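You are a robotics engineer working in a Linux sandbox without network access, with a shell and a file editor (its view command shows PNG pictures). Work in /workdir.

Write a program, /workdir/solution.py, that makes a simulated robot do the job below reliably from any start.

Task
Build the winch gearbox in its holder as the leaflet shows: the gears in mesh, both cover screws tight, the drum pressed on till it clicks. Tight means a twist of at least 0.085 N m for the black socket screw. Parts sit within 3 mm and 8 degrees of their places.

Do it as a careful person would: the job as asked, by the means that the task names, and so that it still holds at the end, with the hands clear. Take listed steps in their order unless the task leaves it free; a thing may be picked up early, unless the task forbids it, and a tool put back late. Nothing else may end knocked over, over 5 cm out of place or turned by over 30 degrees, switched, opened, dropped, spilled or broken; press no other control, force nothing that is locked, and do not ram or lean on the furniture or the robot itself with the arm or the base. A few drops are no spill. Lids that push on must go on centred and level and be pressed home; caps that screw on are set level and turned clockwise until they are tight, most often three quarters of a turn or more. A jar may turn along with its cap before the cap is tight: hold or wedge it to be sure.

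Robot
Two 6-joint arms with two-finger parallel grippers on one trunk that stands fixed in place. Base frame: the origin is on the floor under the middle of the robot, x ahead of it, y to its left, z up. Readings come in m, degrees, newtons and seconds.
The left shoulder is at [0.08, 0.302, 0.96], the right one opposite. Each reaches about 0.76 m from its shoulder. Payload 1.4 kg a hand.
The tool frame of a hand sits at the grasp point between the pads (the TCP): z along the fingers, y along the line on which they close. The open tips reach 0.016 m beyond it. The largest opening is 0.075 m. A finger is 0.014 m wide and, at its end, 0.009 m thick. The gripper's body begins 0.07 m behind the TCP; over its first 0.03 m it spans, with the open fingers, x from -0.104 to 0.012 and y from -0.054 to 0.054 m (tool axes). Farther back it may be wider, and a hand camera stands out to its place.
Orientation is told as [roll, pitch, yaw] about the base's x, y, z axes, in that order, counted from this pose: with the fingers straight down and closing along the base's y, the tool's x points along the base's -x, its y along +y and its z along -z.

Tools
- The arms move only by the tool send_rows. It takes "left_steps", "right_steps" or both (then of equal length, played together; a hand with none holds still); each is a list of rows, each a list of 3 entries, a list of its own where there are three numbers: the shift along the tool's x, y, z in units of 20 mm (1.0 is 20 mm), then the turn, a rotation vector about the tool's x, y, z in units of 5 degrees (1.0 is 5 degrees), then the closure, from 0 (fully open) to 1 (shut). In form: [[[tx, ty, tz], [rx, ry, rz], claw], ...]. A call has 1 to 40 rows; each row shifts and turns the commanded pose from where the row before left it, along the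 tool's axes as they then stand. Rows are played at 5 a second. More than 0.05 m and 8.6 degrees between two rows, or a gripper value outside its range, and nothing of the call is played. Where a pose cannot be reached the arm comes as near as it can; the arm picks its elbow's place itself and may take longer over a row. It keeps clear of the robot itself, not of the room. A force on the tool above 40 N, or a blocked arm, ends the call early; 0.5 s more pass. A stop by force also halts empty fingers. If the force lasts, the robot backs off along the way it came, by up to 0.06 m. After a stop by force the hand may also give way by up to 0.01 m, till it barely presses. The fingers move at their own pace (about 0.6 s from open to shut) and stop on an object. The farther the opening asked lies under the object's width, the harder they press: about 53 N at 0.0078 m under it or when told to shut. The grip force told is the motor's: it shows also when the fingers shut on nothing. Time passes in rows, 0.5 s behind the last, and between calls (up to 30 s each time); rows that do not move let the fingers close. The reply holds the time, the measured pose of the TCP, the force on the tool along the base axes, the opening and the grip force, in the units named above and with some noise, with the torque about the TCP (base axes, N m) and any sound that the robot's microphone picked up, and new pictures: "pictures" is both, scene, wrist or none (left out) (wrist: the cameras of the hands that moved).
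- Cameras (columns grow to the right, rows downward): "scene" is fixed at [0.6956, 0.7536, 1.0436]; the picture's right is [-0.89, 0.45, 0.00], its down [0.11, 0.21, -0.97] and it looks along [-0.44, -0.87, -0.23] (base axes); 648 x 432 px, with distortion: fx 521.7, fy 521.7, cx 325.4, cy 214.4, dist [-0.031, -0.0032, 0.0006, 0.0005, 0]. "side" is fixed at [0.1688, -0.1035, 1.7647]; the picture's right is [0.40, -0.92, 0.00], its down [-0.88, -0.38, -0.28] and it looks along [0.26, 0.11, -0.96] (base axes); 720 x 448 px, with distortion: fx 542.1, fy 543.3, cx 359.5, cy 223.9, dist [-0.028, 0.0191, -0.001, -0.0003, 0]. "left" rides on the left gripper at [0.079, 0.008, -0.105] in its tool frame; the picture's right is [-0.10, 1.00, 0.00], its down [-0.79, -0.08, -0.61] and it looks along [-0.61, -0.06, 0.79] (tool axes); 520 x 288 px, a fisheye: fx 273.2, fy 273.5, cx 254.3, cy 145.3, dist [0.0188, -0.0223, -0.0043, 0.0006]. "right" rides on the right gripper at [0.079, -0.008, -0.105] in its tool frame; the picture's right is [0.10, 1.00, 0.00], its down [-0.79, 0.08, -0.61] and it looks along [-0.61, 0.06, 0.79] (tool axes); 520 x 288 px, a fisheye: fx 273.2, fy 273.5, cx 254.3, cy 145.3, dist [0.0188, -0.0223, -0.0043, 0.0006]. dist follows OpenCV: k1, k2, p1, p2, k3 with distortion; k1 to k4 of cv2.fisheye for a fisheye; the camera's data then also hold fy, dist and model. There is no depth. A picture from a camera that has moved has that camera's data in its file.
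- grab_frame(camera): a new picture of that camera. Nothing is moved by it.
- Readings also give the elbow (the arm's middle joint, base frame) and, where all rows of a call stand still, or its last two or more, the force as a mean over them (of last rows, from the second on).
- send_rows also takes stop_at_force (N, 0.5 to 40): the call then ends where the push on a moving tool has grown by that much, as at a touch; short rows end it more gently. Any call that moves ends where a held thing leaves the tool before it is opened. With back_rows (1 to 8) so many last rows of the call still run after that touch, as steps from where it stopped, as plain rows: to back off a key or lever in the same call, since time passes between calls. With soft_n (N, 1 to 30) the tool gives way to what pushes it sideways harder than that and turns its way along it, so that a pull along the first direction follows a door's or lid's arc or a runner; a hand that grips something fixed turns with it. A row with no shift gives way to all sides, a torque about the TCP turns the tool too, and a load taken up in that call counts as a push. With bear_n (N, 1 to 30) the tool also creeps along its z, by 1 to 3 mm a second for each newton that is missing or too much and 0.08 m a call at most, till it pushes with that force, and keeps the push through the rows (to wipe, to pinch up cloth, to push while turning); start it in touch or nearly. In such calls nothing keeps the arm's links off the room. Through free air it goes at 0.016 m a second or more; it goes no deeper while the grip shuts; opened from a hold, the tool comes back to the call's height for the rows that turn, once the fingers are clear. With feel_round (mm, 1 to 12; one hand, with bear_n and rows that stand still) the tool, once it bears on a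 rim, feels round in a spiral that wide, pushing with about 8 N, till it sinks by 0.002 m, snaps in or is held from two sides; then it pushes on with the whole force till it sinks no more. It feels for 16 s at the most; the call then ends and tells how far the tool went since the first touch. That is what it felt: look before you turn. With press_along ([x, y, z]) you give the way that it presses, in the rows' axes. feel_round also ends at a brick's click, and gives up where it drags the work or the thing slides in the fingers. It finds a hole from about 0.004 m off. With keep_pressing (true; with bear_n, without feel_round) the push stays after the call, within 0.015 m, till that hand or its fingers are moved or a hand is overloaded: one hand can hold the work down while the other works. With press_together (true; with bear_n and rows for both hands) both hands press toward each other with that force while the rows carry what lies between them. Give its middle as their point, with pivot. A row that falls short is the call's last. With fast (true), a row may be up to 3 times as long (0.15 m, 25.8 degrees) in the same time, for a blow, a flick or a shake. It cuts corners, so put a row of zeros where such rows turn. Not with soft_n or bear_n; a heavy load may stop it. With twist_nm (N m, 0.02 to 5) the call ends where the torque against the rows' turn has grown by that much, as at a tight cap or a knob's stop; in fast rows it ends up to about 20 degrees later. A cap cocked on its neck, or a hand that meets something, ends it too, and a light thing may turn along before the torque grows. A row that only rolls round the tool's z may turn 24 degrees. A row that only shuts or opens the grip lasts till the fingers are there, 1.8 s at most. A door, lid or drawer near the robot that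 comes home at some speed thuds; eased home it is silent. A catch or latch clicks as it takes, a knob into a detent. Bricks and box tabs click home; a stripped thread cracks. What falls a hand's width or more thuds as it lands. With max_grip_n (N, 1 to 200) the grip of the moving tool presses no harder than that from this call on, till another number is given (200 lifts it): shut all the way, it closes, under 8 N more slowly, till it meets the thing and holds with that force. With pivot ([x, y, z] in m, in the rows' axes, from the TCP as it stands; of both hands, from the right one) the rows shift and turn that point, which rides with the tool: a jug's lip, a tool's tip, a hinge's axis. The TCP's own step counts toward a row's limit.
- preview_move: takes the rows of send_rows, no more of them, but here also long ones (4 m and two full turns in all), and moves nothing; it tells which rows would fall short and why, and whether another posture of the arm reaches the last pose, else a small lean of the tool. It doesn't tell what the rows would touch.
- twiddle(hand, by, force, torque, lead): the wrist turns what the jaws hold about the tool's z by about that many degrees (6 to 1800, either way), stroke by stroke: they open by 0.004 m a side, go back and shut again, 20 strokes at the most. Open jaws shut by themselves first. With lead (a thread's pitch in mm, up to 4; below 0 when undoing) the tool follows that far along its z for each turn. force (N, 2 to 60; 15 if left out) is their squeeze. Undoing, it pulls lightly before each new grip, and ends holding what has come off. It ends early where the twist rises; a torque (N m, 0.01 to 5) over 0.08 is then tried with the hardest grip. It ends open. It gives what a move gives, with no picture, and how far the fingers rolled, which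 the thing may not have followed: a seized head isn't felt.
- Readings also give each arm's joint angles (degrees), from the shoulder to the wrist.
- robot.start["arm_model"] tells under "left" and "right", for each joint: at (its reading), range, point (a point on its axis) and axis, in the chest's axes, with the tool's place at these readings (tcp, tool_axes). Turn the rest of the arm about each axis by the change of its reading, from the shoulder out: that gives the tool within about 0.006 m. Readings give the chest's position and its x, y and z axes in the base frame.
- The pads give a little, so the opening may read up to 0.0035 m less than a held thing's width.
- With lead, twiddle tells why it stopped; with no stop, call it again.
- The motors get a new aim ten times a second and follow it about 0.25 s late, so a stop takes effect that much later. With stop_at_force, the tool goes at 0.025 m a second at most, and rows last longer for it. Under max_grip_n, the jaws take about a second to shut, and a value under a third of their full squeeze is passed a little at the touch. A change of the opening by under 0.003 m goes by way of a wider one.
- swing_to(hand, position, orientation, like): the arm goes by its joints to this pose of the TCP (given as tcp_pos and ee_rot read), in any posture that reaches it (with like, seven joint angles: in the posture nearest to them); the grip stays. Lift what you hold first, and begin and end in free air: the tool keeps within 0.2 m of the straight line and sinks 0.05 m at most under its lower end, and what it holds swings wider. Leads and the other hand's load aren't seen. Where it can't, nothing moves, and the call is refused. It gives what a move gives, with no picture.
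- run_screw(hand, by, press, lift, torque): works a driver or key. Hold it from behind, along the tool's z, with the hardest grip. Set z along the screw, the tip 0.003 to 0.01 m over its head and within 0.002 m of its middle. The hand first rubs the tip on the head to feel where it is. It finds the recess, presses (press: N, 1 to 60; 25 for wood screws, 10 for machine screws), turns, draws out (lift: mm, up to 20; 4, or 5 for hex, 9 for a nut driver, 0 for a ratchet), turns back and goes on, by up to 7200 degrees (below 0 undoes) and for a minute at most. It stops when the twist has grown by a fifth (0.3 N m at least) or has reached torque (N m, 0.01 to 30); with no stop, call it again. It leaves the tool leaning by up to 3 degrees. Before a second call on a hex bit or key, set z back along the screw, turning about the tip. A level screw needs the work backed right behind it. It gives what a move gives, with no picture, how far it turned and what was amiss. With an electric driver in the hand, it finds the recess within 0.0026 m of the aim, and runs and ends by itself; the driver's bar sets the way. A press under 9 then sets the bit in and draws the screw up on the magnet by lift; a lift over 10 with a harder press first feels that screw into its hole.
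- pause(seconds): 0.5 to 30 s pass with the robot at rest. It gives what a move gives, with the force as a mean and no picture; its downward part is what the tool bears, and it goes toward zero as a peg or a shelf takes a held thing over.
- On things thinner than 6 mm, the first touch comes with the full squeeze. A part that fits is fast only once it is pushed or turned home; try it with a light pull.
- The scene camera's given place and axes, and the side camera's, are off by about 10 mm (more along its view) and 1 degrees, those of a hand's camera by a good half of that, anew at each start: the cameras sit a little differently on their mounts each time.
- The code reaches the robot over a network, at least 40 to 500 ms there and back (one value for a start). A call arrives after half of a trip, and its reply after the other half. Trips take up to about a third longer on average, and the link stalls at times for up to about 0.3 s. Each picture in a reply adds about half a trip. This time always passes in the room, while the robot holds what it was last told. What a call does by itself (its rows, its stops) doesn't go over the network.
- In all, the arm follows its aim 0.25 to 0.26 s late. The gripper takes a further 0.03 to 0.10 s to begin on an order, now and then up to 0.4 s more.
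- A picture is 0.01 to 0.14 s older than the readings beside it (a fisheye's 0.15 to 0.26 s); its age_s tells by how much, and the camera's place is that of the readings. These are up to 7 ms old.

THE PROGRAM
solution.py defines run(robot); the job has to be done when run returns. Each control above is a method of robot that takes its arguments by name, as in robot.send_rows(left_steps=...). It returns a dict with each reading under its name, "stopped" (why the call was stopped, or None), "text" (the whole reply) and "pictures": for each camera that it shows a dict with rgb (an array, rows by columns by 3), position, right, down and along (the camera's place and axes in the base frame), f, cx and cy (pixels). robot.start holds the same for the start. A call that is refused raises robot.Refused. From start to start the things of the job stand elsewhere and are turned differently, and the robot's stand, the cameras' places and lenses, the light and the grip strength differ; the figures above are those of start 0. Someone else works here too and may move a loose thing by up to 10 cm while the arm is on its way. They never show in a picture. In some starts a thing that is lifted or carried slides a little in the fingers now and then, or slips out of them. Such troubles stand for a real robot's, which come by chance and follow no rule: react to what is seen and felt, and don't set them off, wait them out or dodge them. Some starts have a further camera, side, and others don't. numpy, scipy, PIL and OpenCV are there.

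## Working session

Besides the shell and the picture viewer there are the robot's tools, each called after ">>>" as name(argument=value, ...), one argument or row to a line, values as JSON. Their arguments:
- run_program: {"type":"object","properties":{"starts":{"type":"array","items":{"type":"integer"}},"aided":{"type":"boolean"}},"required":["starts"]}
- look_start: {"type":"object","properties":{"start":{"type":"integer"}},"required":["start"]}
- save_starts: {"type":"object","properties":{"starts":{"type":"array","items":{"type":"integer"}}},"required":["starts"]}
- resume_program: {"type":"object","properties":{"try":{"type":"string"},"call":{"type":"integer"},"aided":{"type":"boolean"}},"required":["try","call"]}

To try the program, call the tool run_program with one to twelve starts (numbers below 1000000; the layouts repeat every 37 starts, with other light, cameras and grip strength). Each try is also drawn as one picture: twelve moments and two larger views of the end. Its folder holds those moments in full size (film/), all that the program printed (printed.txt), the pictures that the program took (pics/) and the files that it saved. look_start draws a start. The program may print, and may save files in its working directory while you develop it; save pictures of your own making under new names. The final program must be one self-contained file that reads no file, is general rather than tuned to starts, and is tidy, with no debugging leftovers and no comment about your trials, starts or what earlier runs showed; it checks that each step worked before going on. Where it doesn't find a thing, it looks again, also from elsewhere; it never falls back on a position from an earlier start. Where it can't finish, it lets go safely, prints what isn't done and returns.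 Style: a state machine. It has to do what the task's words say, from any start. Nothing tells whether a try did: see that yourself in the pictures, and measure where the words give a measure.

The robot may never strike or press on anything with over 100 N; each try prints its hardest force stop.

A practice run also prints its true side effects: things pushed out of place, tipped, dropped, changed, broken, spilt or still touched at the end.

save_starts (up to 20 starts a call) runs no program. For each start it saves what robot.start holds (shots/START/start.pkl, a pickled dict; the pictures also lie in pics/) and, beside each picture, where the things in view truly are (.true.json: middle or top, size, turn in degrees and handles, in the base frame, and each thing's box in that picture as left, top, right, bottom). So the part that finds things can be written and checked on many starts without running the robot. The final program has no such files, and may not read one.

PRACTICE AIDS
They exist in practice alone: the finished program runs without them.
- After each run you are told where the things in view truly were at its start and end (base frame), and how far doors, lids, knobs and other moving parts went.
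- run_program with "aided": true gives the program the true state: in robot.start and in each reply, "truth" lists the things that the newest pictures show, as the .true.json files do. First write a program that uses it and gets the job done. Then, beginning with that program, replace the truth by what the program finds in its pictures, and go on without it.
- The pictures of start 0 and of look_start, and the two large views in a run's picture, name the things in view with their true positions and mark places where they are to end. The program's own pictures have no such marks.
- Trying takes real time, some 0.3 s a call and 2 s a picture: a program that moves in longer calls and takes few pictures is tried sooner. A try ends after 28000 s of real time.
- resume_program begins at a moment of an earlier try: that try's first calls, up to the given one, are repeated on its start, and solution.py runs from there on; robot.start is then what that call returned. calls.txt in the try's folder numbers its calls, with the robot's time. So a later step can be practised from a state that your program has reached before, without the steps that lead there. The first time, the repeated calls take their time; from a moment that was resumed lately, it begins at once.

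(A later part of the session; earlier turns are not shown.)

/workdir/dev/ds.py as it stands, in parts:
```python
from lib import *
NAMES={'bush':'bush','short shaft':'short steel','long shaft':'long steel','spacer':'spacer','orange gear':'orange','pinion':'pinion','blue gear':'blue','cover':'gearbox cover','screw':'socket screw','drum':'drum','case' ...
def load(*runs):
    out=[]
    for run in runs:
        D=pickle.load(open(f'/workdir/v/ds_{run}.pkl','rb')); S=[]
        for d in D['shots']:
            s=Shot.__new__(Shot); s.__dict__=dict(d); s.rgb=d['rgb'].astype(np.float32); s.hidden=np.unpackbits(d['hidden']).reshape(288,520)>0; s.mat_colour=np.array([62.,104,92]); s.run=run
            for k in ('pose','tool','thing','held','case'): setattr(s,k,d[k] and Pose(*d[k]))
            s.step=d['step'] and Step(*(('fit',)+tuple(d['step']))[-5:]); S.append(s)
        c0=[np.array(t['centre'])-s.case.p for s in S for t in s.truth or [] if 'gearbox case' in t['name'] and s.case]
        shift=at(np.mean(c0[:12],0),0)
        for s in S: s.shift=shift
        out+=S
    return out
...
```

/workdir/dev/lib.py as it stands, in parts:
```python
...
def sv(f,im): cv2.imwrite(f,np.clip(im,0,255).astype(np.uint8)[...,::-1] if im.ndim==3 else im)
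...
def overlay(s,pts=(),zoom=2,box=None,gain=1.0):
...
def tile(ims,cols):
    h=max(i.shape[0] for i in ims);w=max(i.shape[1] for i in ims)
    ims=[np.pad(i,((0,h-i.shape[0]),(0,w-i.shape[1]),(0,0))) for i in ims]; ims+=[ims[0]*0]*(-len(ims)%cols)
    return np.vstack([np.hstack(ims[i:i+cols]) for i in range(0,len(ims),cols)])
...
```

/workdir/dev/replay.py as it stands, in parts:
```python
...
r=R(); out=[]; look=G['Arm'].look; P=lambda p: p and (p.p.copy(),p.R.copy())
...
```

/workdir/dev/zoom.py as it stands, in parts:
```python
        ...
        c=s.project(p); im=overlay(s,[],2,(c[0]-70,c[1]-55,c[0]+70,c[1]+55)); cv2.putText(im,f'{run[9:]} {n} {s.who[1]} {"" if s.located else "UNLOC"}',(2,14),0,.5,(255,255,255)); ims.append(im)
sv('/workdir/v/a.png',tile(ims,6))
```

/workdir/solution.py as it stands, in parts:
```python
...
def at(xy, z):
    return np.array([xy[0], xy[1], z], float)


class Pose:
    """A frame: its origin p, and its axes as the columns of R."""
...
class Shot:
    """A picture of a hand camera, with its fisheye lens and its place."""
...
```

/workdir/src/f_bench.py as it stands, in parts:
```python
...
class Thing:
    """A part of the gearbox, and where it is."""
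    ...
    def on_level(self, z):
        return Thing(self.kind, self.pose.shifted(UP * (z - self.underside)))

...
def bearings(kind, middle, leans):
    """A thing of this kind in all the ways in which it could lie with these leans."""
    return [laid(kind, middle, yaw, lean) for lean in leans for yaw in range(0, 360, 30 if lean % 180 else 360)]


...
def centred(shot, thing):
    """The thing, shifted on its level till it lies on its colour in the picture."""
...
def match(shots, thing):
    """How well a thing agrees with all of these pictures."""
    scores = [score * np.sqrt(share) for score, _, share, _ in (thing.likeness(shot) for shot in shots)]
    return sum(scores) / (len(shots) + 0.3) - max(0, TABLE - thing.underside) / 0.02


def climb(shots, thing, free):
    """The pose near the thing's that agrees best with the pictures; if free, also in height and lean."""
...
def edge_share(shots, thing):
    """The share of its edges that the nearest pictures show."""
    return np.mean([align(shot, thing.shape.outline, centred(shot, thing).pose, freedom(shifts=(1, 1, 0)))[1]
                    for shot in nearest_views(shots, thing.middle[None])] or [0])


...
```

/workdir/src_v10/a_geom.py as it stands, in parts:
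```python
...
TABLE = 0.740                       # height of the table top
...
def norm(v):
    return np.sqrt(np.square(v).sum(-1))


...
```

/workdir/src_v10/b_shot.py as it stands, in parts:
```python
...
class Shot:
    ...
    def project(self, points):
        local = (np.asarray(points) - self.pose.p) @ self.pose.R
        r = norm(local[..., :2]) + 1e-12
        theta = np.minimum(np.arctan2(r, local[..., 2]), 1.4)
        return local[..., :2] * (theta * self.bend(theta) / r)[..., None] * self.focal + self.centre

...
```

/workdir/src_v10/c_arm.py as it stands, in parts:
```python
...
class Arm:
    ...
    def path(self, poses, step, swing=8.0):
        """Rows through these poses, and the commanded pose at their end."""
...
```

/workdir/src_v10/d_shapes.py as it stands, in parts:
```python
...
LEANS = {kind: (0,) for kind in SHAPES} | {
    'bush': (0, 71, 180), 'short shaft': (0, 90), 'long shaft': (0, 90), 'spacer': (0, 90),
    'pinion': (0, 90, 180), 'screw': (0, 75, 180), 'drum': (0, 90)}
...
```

```bash
cd /workdir && cat > dev/surveys.py <<'EOF'
# surveys.py RUN... : pickles the shots of the first survey with the truth
import sys,os,pickle,glob,numpy as np
for run in sys.argv[1:]:
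    d=f'/workdir/runs/{run}'; LOG=[]; f=open(d+'/log.pkl','rb')
    while len(LOG)<60:
        try: LOG.append(pickle.load(f))
        except EOFError: break
    os.makedirs('/tmp/rp_'+run,exist_ok=True); os.chdir('/tmp/rp_'+run)
    G={'__name__':'sol'}; exec(compile(open(d+'/solution.py').read(),'sol','exec'),G)
    class Stop(BaseException): pass
    class R:
        class Refused(Exception): pass
        start=LOG[0][2]; i=0
        def __getattr__(s,n):
            def f(**k):
                s.i+=1; assert LOG[s.i][0]==n,(s.i,n); return LOG[s.i][2]
            return f
    G['show']=lambda *a,**k:None; r=R(); SH=[]
    def read(self,shots,wanted): SH[:]=shots; raise Stop
    G['Bench'].read=read
    try: G['run'](r)
    except Stop: pass
    if not SH: print(run,'none'); continue
    P=lambda p: p and (p.p.copy(),p.R.copy()); T={}
    for n,k,o in LOG[:r.i+1]:
        for t in o.get('truth') or []: T[(t['name'],tuple(np.round(np.array(t.get('centre',[0,0,0]))[:2],2)))]=t
    pickle.dump(dict(case=P(G['JOB'].bench.case),truth=list(T.values()),shots=[dict(rgb=s.rgb.astype(np.uint8),focal=s.focal,centre=s.centre,dist=s.dist,pose=P(s.pose),tool=P(s.tool),hidden=np.packbits(s.hidden),located=s.located) for s in SH]),open(f'/workdir/v/sv_{run}.pkl','wb')); print(run,len(SH),flush=True)
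EOF
cat >> dev/ds.py <<'EOF'
def load_survey(run):
    D=pickle.load(open(f'/workdir/v/sv_{run}.pkl','rb')); S=[]; case=Pose(*D['case'])
    for d in D['shots']:
        s=Shot.__new__(Shot); s.__dict__=dict(d); s.rgb=d['rgb'].astype(np.float32); s.hidden=np.unpackbits(d['hidden']).reshape(288,520)>0; s.mat_colour=np.array([62.,104,92])
        s.pose,s.tool=Pose(*d['pose']),Pose(*d['tool']); S.append(s)
    T=[dict(t) for t in D['truth'] if 'centre' in t]; shift=at([np.array(t['centre']) for t in T if 'gearbox case' in t['name']][0]-case.p,0)
    for t in T: t['centre']=np.array(t['centre'])-shift
    return S,case,T
EOF
(time python3 dev/surveys.py $(cd runs; ls -d 043_* 042_* 041_* 040_* 039_* 038_*) ) > /tmp/sv.out 2>&1 &
(python3 dev/replay.py 043_start172 240; python3 dev/replay.py 043_start180 152;  python3 dev/replay.py 041_start19 212; python3 dev/replay.py 043_start179 208 ) 2>&1 | tail; cat /tmp/sv.out
```

```text
grip: the fingers stand 3 mm apart on the spacer
grip: the fingers stand 15 mm apart on the spacer
043_start172 71 240 540
043_start180 42 152 418
carry: dropped on purpose
041_start19 65 212 473
choose: no way was found to take the spacer
approach: the spacer is not where it was
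choose: no way was found to take the spacer
043_start179 50 208 357
038_start15 14
038_start25 14
038_start27 14
038_start38 14
038_start54 14
038_start58 14
038_start65 14
038_start72 14
039_start22 14
039_start27 14
039_start33 14
039_start34 14
039_start38 14
039_start54 14
039_start65 14
039_start72 14
Traceback (most recent call last):
  File "sol", line 2588, in run
  File "sol", line 2610, in dev_main
  File "sol", line 2534, in f
  File "/workdir/dev/surveys.py", line 16, in f
    s.i+=1; assert LOG[s.i][0]==n,(s.i,n); return LOG[s.i][2]
                   ~~~^^^^^
IndexError: list index out of range

040_start2 none
Traceback (most recent call last):
  File "sol", line 2588, in run
  File "sol", line 2610, in dev_main
  File "sol", line 2534, in f
  File "/workdir/dev/surveys.py", line 16, in f
    s.i+=1; assert LOG[s.i][0]==n,(s.i,n); return LOG[s.i][2]
                   ~~~^^^^^
IndexError: list index out of range

040_start28 none
Traceback (most recent call last):
  File "sol", line 2588, in run
  File "sol", line 2610, in dev_main
  File "sol", line 2534, in f
  File "/workdir/dev/surveys.py", line 16, in f
    s.i+=1; assert LOG[s.i][0]==n,(s.i,n); return LOG[s.i][2]
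                   ~~~^^^^^
IndexError: list index out of range

040_start35 none
Traceback (most recent call last):
  File "sol", line 2588, in run
  File "sol", line 2610, in dev_main
  File "sol", line 2534, in f
  File "/workdir/dev/surveys.py", line 16, in f
    s.i+=1; assert LOG[s.i][0]==n,(s.i,n); return LOG[s.i][2]
                   ~~~^^^^^
IndexError: list index out of range

040_start8 none
041_start12 14
041_start14 14
041_start19 14
041_start20 14
041_start24 14
041_start26 14
041_start29 14
```

```bash
cd /workdir && cat > /tmp/t_dark.py <<'EOF'
import sys,time,os; sys.path.insert(0,'/workdir/dev')
from ds import *
import lib
ims=[]
for run in sys.argv[1:]:
    S=load(run); D=pickle.load(open(f'/workdir/v/ds_{run}.pkl','rb')); Q=lambda p: p and Pose(*p); seen=0
    for f in D['finds']:
        if f['kind'] not in ('spacer','screw'): continue
        V=[s for s in S if s.n in f['ns']] if 'ns' in f else [s for s in S if s.n<=f['n']][-f['count']:]
        if len(V)>2: continue
        seen+=1
        if seen>7: break
        was=Thing(f['kind'],Q(f['was']))
        T=[(norm(np.array(t['centre'])-V[0].shift-was.middle),t) for v in V for t in v.truth or [] if 'spacer' in t['name'] or 'socket screw' in t['name']]
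        if not T: continue
        d,t=min(T,key=lambda t:t[0]); P=np.array(t['centre'])-V[0].shift
        o=f"{run} {f['n']} as {f['kind']} true {t['name'][-6:]} tilt {t['tilt']} d {d*1e3:.0f} z {P[2]:.3f} |"
        best={}
        for k in ('spacer','screw'):
            for lean in LEANS[k]:
                st=[centred(V[0],th.on_level(TABLE)) for th in bearings(k,P,[lean])]
                g=climb(V,max(st,key=lambda th:match(V,th)),False); m,e=match(V,g),edge_share(V,g)
                o+=f' {k[:2]}{lean}: {m:.2f}+{e:.2f}={m+e:.2f}'
        print(o,flush=True)
        for v in V:
            c=v.project(P); ims.append(overlay(v,[],3,(c[0]-22,c[1]-22,c[0]+22,c[1]+22)))
sv('/workdir/v/a.png',tile(ims,12))
EOF
python3 /tmp/t_dark.py 043_start172 043_start179 043_start180 041_start19 041_start14 041_start29 038_start25 038_start27 036_start23 039_start38; tail -3 /tmp/sv.out
```

```text
043_start172 153 as spacer true  screw tilt 0 d 5 z 0.748 | sp0: 0.49+0.27=0.76 sp90: 0.57+0.22=0.79 sc0: 0.66+0.45=1.11 sc75: 0.45+0.29=0.74 sc180: 0.55+0.32=0.87
043_start172 170 as spacer true  screw tilt 76 d 5 z 0.744 | sp0: 0.46+0.22=0.68 sp90: 0.52+0.22=0.73 sc0: 0.38+0.17=0.55 sc75: 0.61+0.35=0.96 sc180: 0.49+0.28=0.77
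043_start172 188 as spacer true  screw tilt 76 d 3 z 0.744 | sp0: 0.46+0.20=0.67 sp90: 0.52+0.26=0.78 sc0: 0.38+0.23=0.61 sc75: 0.64+0.36=1.00 sc180: 0.48+0.23=0.71
043_start172 204 as spacer true  screw tilt 76 d 8 z 0.744 | sp0: 0.50+0.20=0.70 sp90: 0.55+0.25=0.80 sc0: 0.45+0.17=0.62 sc75: 0.61+0.38=0.99 sc180: 0.56+0.25=0.81
043_start172 222 as spacer true  screw tilt 76 d 2 z 0.744 | sp0: 0.52+0.18=0.69 sp90: 0.58+0.23=0.80 sc0: 0.45+0.20=0.65 sc75: 0.63+0.46=1.09 sc180: 0.58+0.29=0.88
043_start172 237 as spacer true  screw tilt 76 d 12 z 0.744 | sp0: 0.51+0.22=0.73 sp90: 0.55+0.27=0.82 sc0: 0.44+0.16=0.60 sc75: 0.64+0.44=1.08 sc180: 0.55+0.27=0.82
043_start179 206 as spacer true  screw tilt 0 d 23 z 0.748 | sp0: 0.55+0.52=1.07 sp90: 0.58+0.40=0.98 sc0: 0.73+0.59=1.32 sc75: 0.42+0.23=0.65 sc180: 0.59+0.43=1.02
043_start180 150 as spacer true spacer tilt 0 d 3 z 0.744 | sp0: 0.55+0.76=1.31 sp90: 0.63+0.41=1.04 sc0: 0.47+0.47=0.94 sc75: 0.63+0.39=1.02 sc180: 0.58+0.50=1.09
041_start19 197 as screw true spacer tilt 0 d 4 z 0.744 | sp0: 0.58+0.46=1.05 sp90: 0.61+0.28=0.89 sc0: 0.43+0.19=0.62 sc75: 0.56+0.33=0.89 sc180: 0.60+0.28=0.89
041_start19 203 as screw true  screw tilt 0 d 0 z 0.748 | sp0: 0.50+0.28=0.79 sp90: 0.56+0.27=0.83 sc0: 0.71+0.51=1.22 sc75: 0.42+0.25=0.67 sc180: 0.56+0.44=1.00
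041_start19 210 as screw true  screw tilt 0 d 0 z 0.748 | sp0: 0.48+0.35=0.84 sp90: 0.53+0.33=0.86 sc0: 0.65+0.62=1.28 sc75: 0.42+0.19=0.61 sc180: 0.55+0.36=0.90
041_start14 189 as spacer true spacer tilt 90 d 1 z 0.745 | sp0: 0.68+0.37=1.05 sp90: 0.73+0.44=1.17 sc0: 0.58+0.33=0.91 sc75: 0.58+0.27=0.86 sc180: 0.71+0.31=1.02
041_start14 206 as spacer true spacer tilt 0 d 10 z 0.744 | sp0: 0.65+0.69=1.34 sp90: 0.70+0.43=1.12 sc0: 0.51+0.41=0.92 sc75: 0.57+0.24=0.81 sc180: 0.71+0.37=1.07
041_start29 154 as screw true  screw tilt 0 d 2 z 0.748 | sp0: 0.49+0.31=0.80 sp90: 0.51+0.31=0.82 sc0: 0.66+0.71=1.37 sc75: 0.44+0.23=0.67 sc180: 0.54+0.38=0.93
038_start25 160 as screw true  screw tilt 0 d 5 z 0.748 | sp0: 0.55+0.36=0.91 sp90: 0.57+0.33=0.89 sc0: 0.65+0.60=1.26 sc75: 0.49+0.31=0.80 sc180: 0.56+0.40=0.96
038_start25 167 as screw true  screw tilt 0 d 1 z 0.748 | sp0: 0.52+0.33=0.85 sp90: 0.56+0.29=0.85 sc0: 0.69+0.65=1.34 sc75: 0.41+0.30=0.71 sc180: 0.55+0.36=0.90
038_start25 173 as screw true spacer tilt 0 d 4 z 0.744 | sp0: 0.59+0.62=1.22 sp90: 0.63+0.46=1.10 sc0: 0.57+0.59=1.16 sc75: 0.56+0.22=0.78 sc180: 0.70+0.38=1.09
038_start25 180 as screw true  screw tilt 0 d 0 z 0.748 | sp0: 0.55+0.24=0.79 sp90: 0.58+0.26=0.84 sc0: 0.66+0.62=1.28 sc75: 0.55+0.25=0.80 sc180: 0.56+0.34=0.90
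038_start25 187 as screw true  screw tilt 0 d 0 z 0.748 | sp0: 0.52+0.27=0.79 sp90: 0.56+0.36=0.92 sc0: 0.69+0.70=1.38 sc75: 0.42+0.31=0.73 sc180: 0.56+0.41=0.97
038_start27 281 as screw true spacer tilt 0 d 194 z 0.766 | sp0: 0.25+0.27=0.52 sp90: 0.28+0.33=0.61 sc0: 0.23+0.32=0.55 sc75: 0.24+0.19=0.43 sc180: 0.23+0.51=0.73
038_start27 314 as screw true  screw tilt 0 d 66 z 0.789 | sp0: 0.45+0.25=0.70 sp90: 0.44+0.32=0.77 sc0: 0.45+0.28=0.72 sc75: 0.40+0.28=0.68 sc180: 0.45+0.28=0.73
038_start27 331 as screw true  screw tilt 75 d 5 z 0.744 | sp0: 0.52+0.25=0.77 sp90: 0.55+0.20=0.76 sc0: 0.43+0.17=0.61 sc75: 0.68+0.57=1.25 sc180: 0.54+0.25=0.79
038_start27 346 as screw true  screw tilt 0 d 2 z 0.748 | sp0: 0.50+0.49=0.99 sp90: 0.54+0.38=0.92 sc0: 0.70+0.71=1.41 sc75: 0.42+0.35=0.77 sc180: 0.56+0.32=0.88
038_start27 367 as screw true  screw tilt 75 d 2 z 0.744 | sp0: 0.54+0.30=0.83 sp90: 0.56+0.31=0.86 sc0: 0.44+0.26=0.71 sc75: 0.70+0.64=1.34 sc180: 0.56+0.33=0.89
038_start27 382 as screw true  screw tilt 75 d 8 z 0.744 | sp0: 0.51+0.30=0.81 sp90: 0.53+0.31=0.84 sc0: 0.44+0.36=0.80 sc75: 0.69+0.53=1.22 sc180: 0.54+0.26=0.80
038_start27 396 as screw true  screw tilt 75 d 1 z 0.744 | sp0: 0.56+0.27=0.83 sp90: 0.58+0.32=0.90 sc0: 0.50+0.28=0.78 sc75: 0.70+0.64=1.34 sc180: 0.56+0.23=0.79
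036_start23 263 as screw true  screw tilt 76 d 2 z 0.744 | sp0: 0.62+0.26=0.89 sp90: 0.62+0.29=0.91 sc0: 0.52+0.30=0.81 sc75: 0.75+0.56=1.30 sc180: 0.60+0.30=0.90
039_start38 336 as screw true  screw tilt 0 d 1 z 0.748 | sp0: 0.42+0.21=0.63 sp90: 0.45+0.25=0.71 sc0: 0.63+0.32=0.95 sc75: 0.41+0.25=0.66 sc180: 0.48+0.26=0.74
039_start38 384 as screw true  screw tilt 76 d 234 z 0.744 | sp0: 0.25+0.25=0.50 sp90: 0.24+0.31=0.56 sc0: 0.19+0.36=0.56 sc75: 0.30+0.64=0.93 sc180: 0.21+0.28=0.49
039_start38 394 as screw true  screw tilt 76 d 210 z 0.744 | sp0: 0.27+0.30=0.57 sp90: 0.32+0.31=0.62 sc0: 0.20+0.22=0.42 sc75: 0.35+0.43=0.79 sc180: 0.22+0.20=0.42
039_start38 428 as screw true  screw tilt 76 d 234 z 0.744 | sp0: 0.27+0.42=0.69 sp90: 0.28+0.40=0.68 sc0: 0.14+0.36=0.50 sc75: 0.32+0.48=0.81 sc180: 0.22+0.22=0.44
039_start38 438 as screw true  screw tilt 76 d 211 z 0.744 | sp0: 0.07+0.24=0.32 sp90: 0.10+0.33=0.43 sc0: 0.07+0.21=0.28 sc75: 0.13+0.34=0.47 sc180: 0.06+0.29=0.35
039_start38 455 as screw true  screw tilt 76 d 212 z 0.744 | sp0: 0.27+0.34=0.61 sp90: 0.29+0.45=0.74 sc0: 0.21+0.27=0.49 sc75: 0.34+0.42=0.76 sc180: 0.23+0.27=0.50
039_start38 489 as screw true  screw tilt 76 d 214 z 0.744 | sp0: 0.28+0.30=0.58 sp90: 0.31+0.43=0.74 sc0: 0.19+0.25=0.44 sc75: 0.25+0.24=0.49 sc180: 0.24+0.31=0.55
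042_start30 14
042_start31 14
042_start32 14
```

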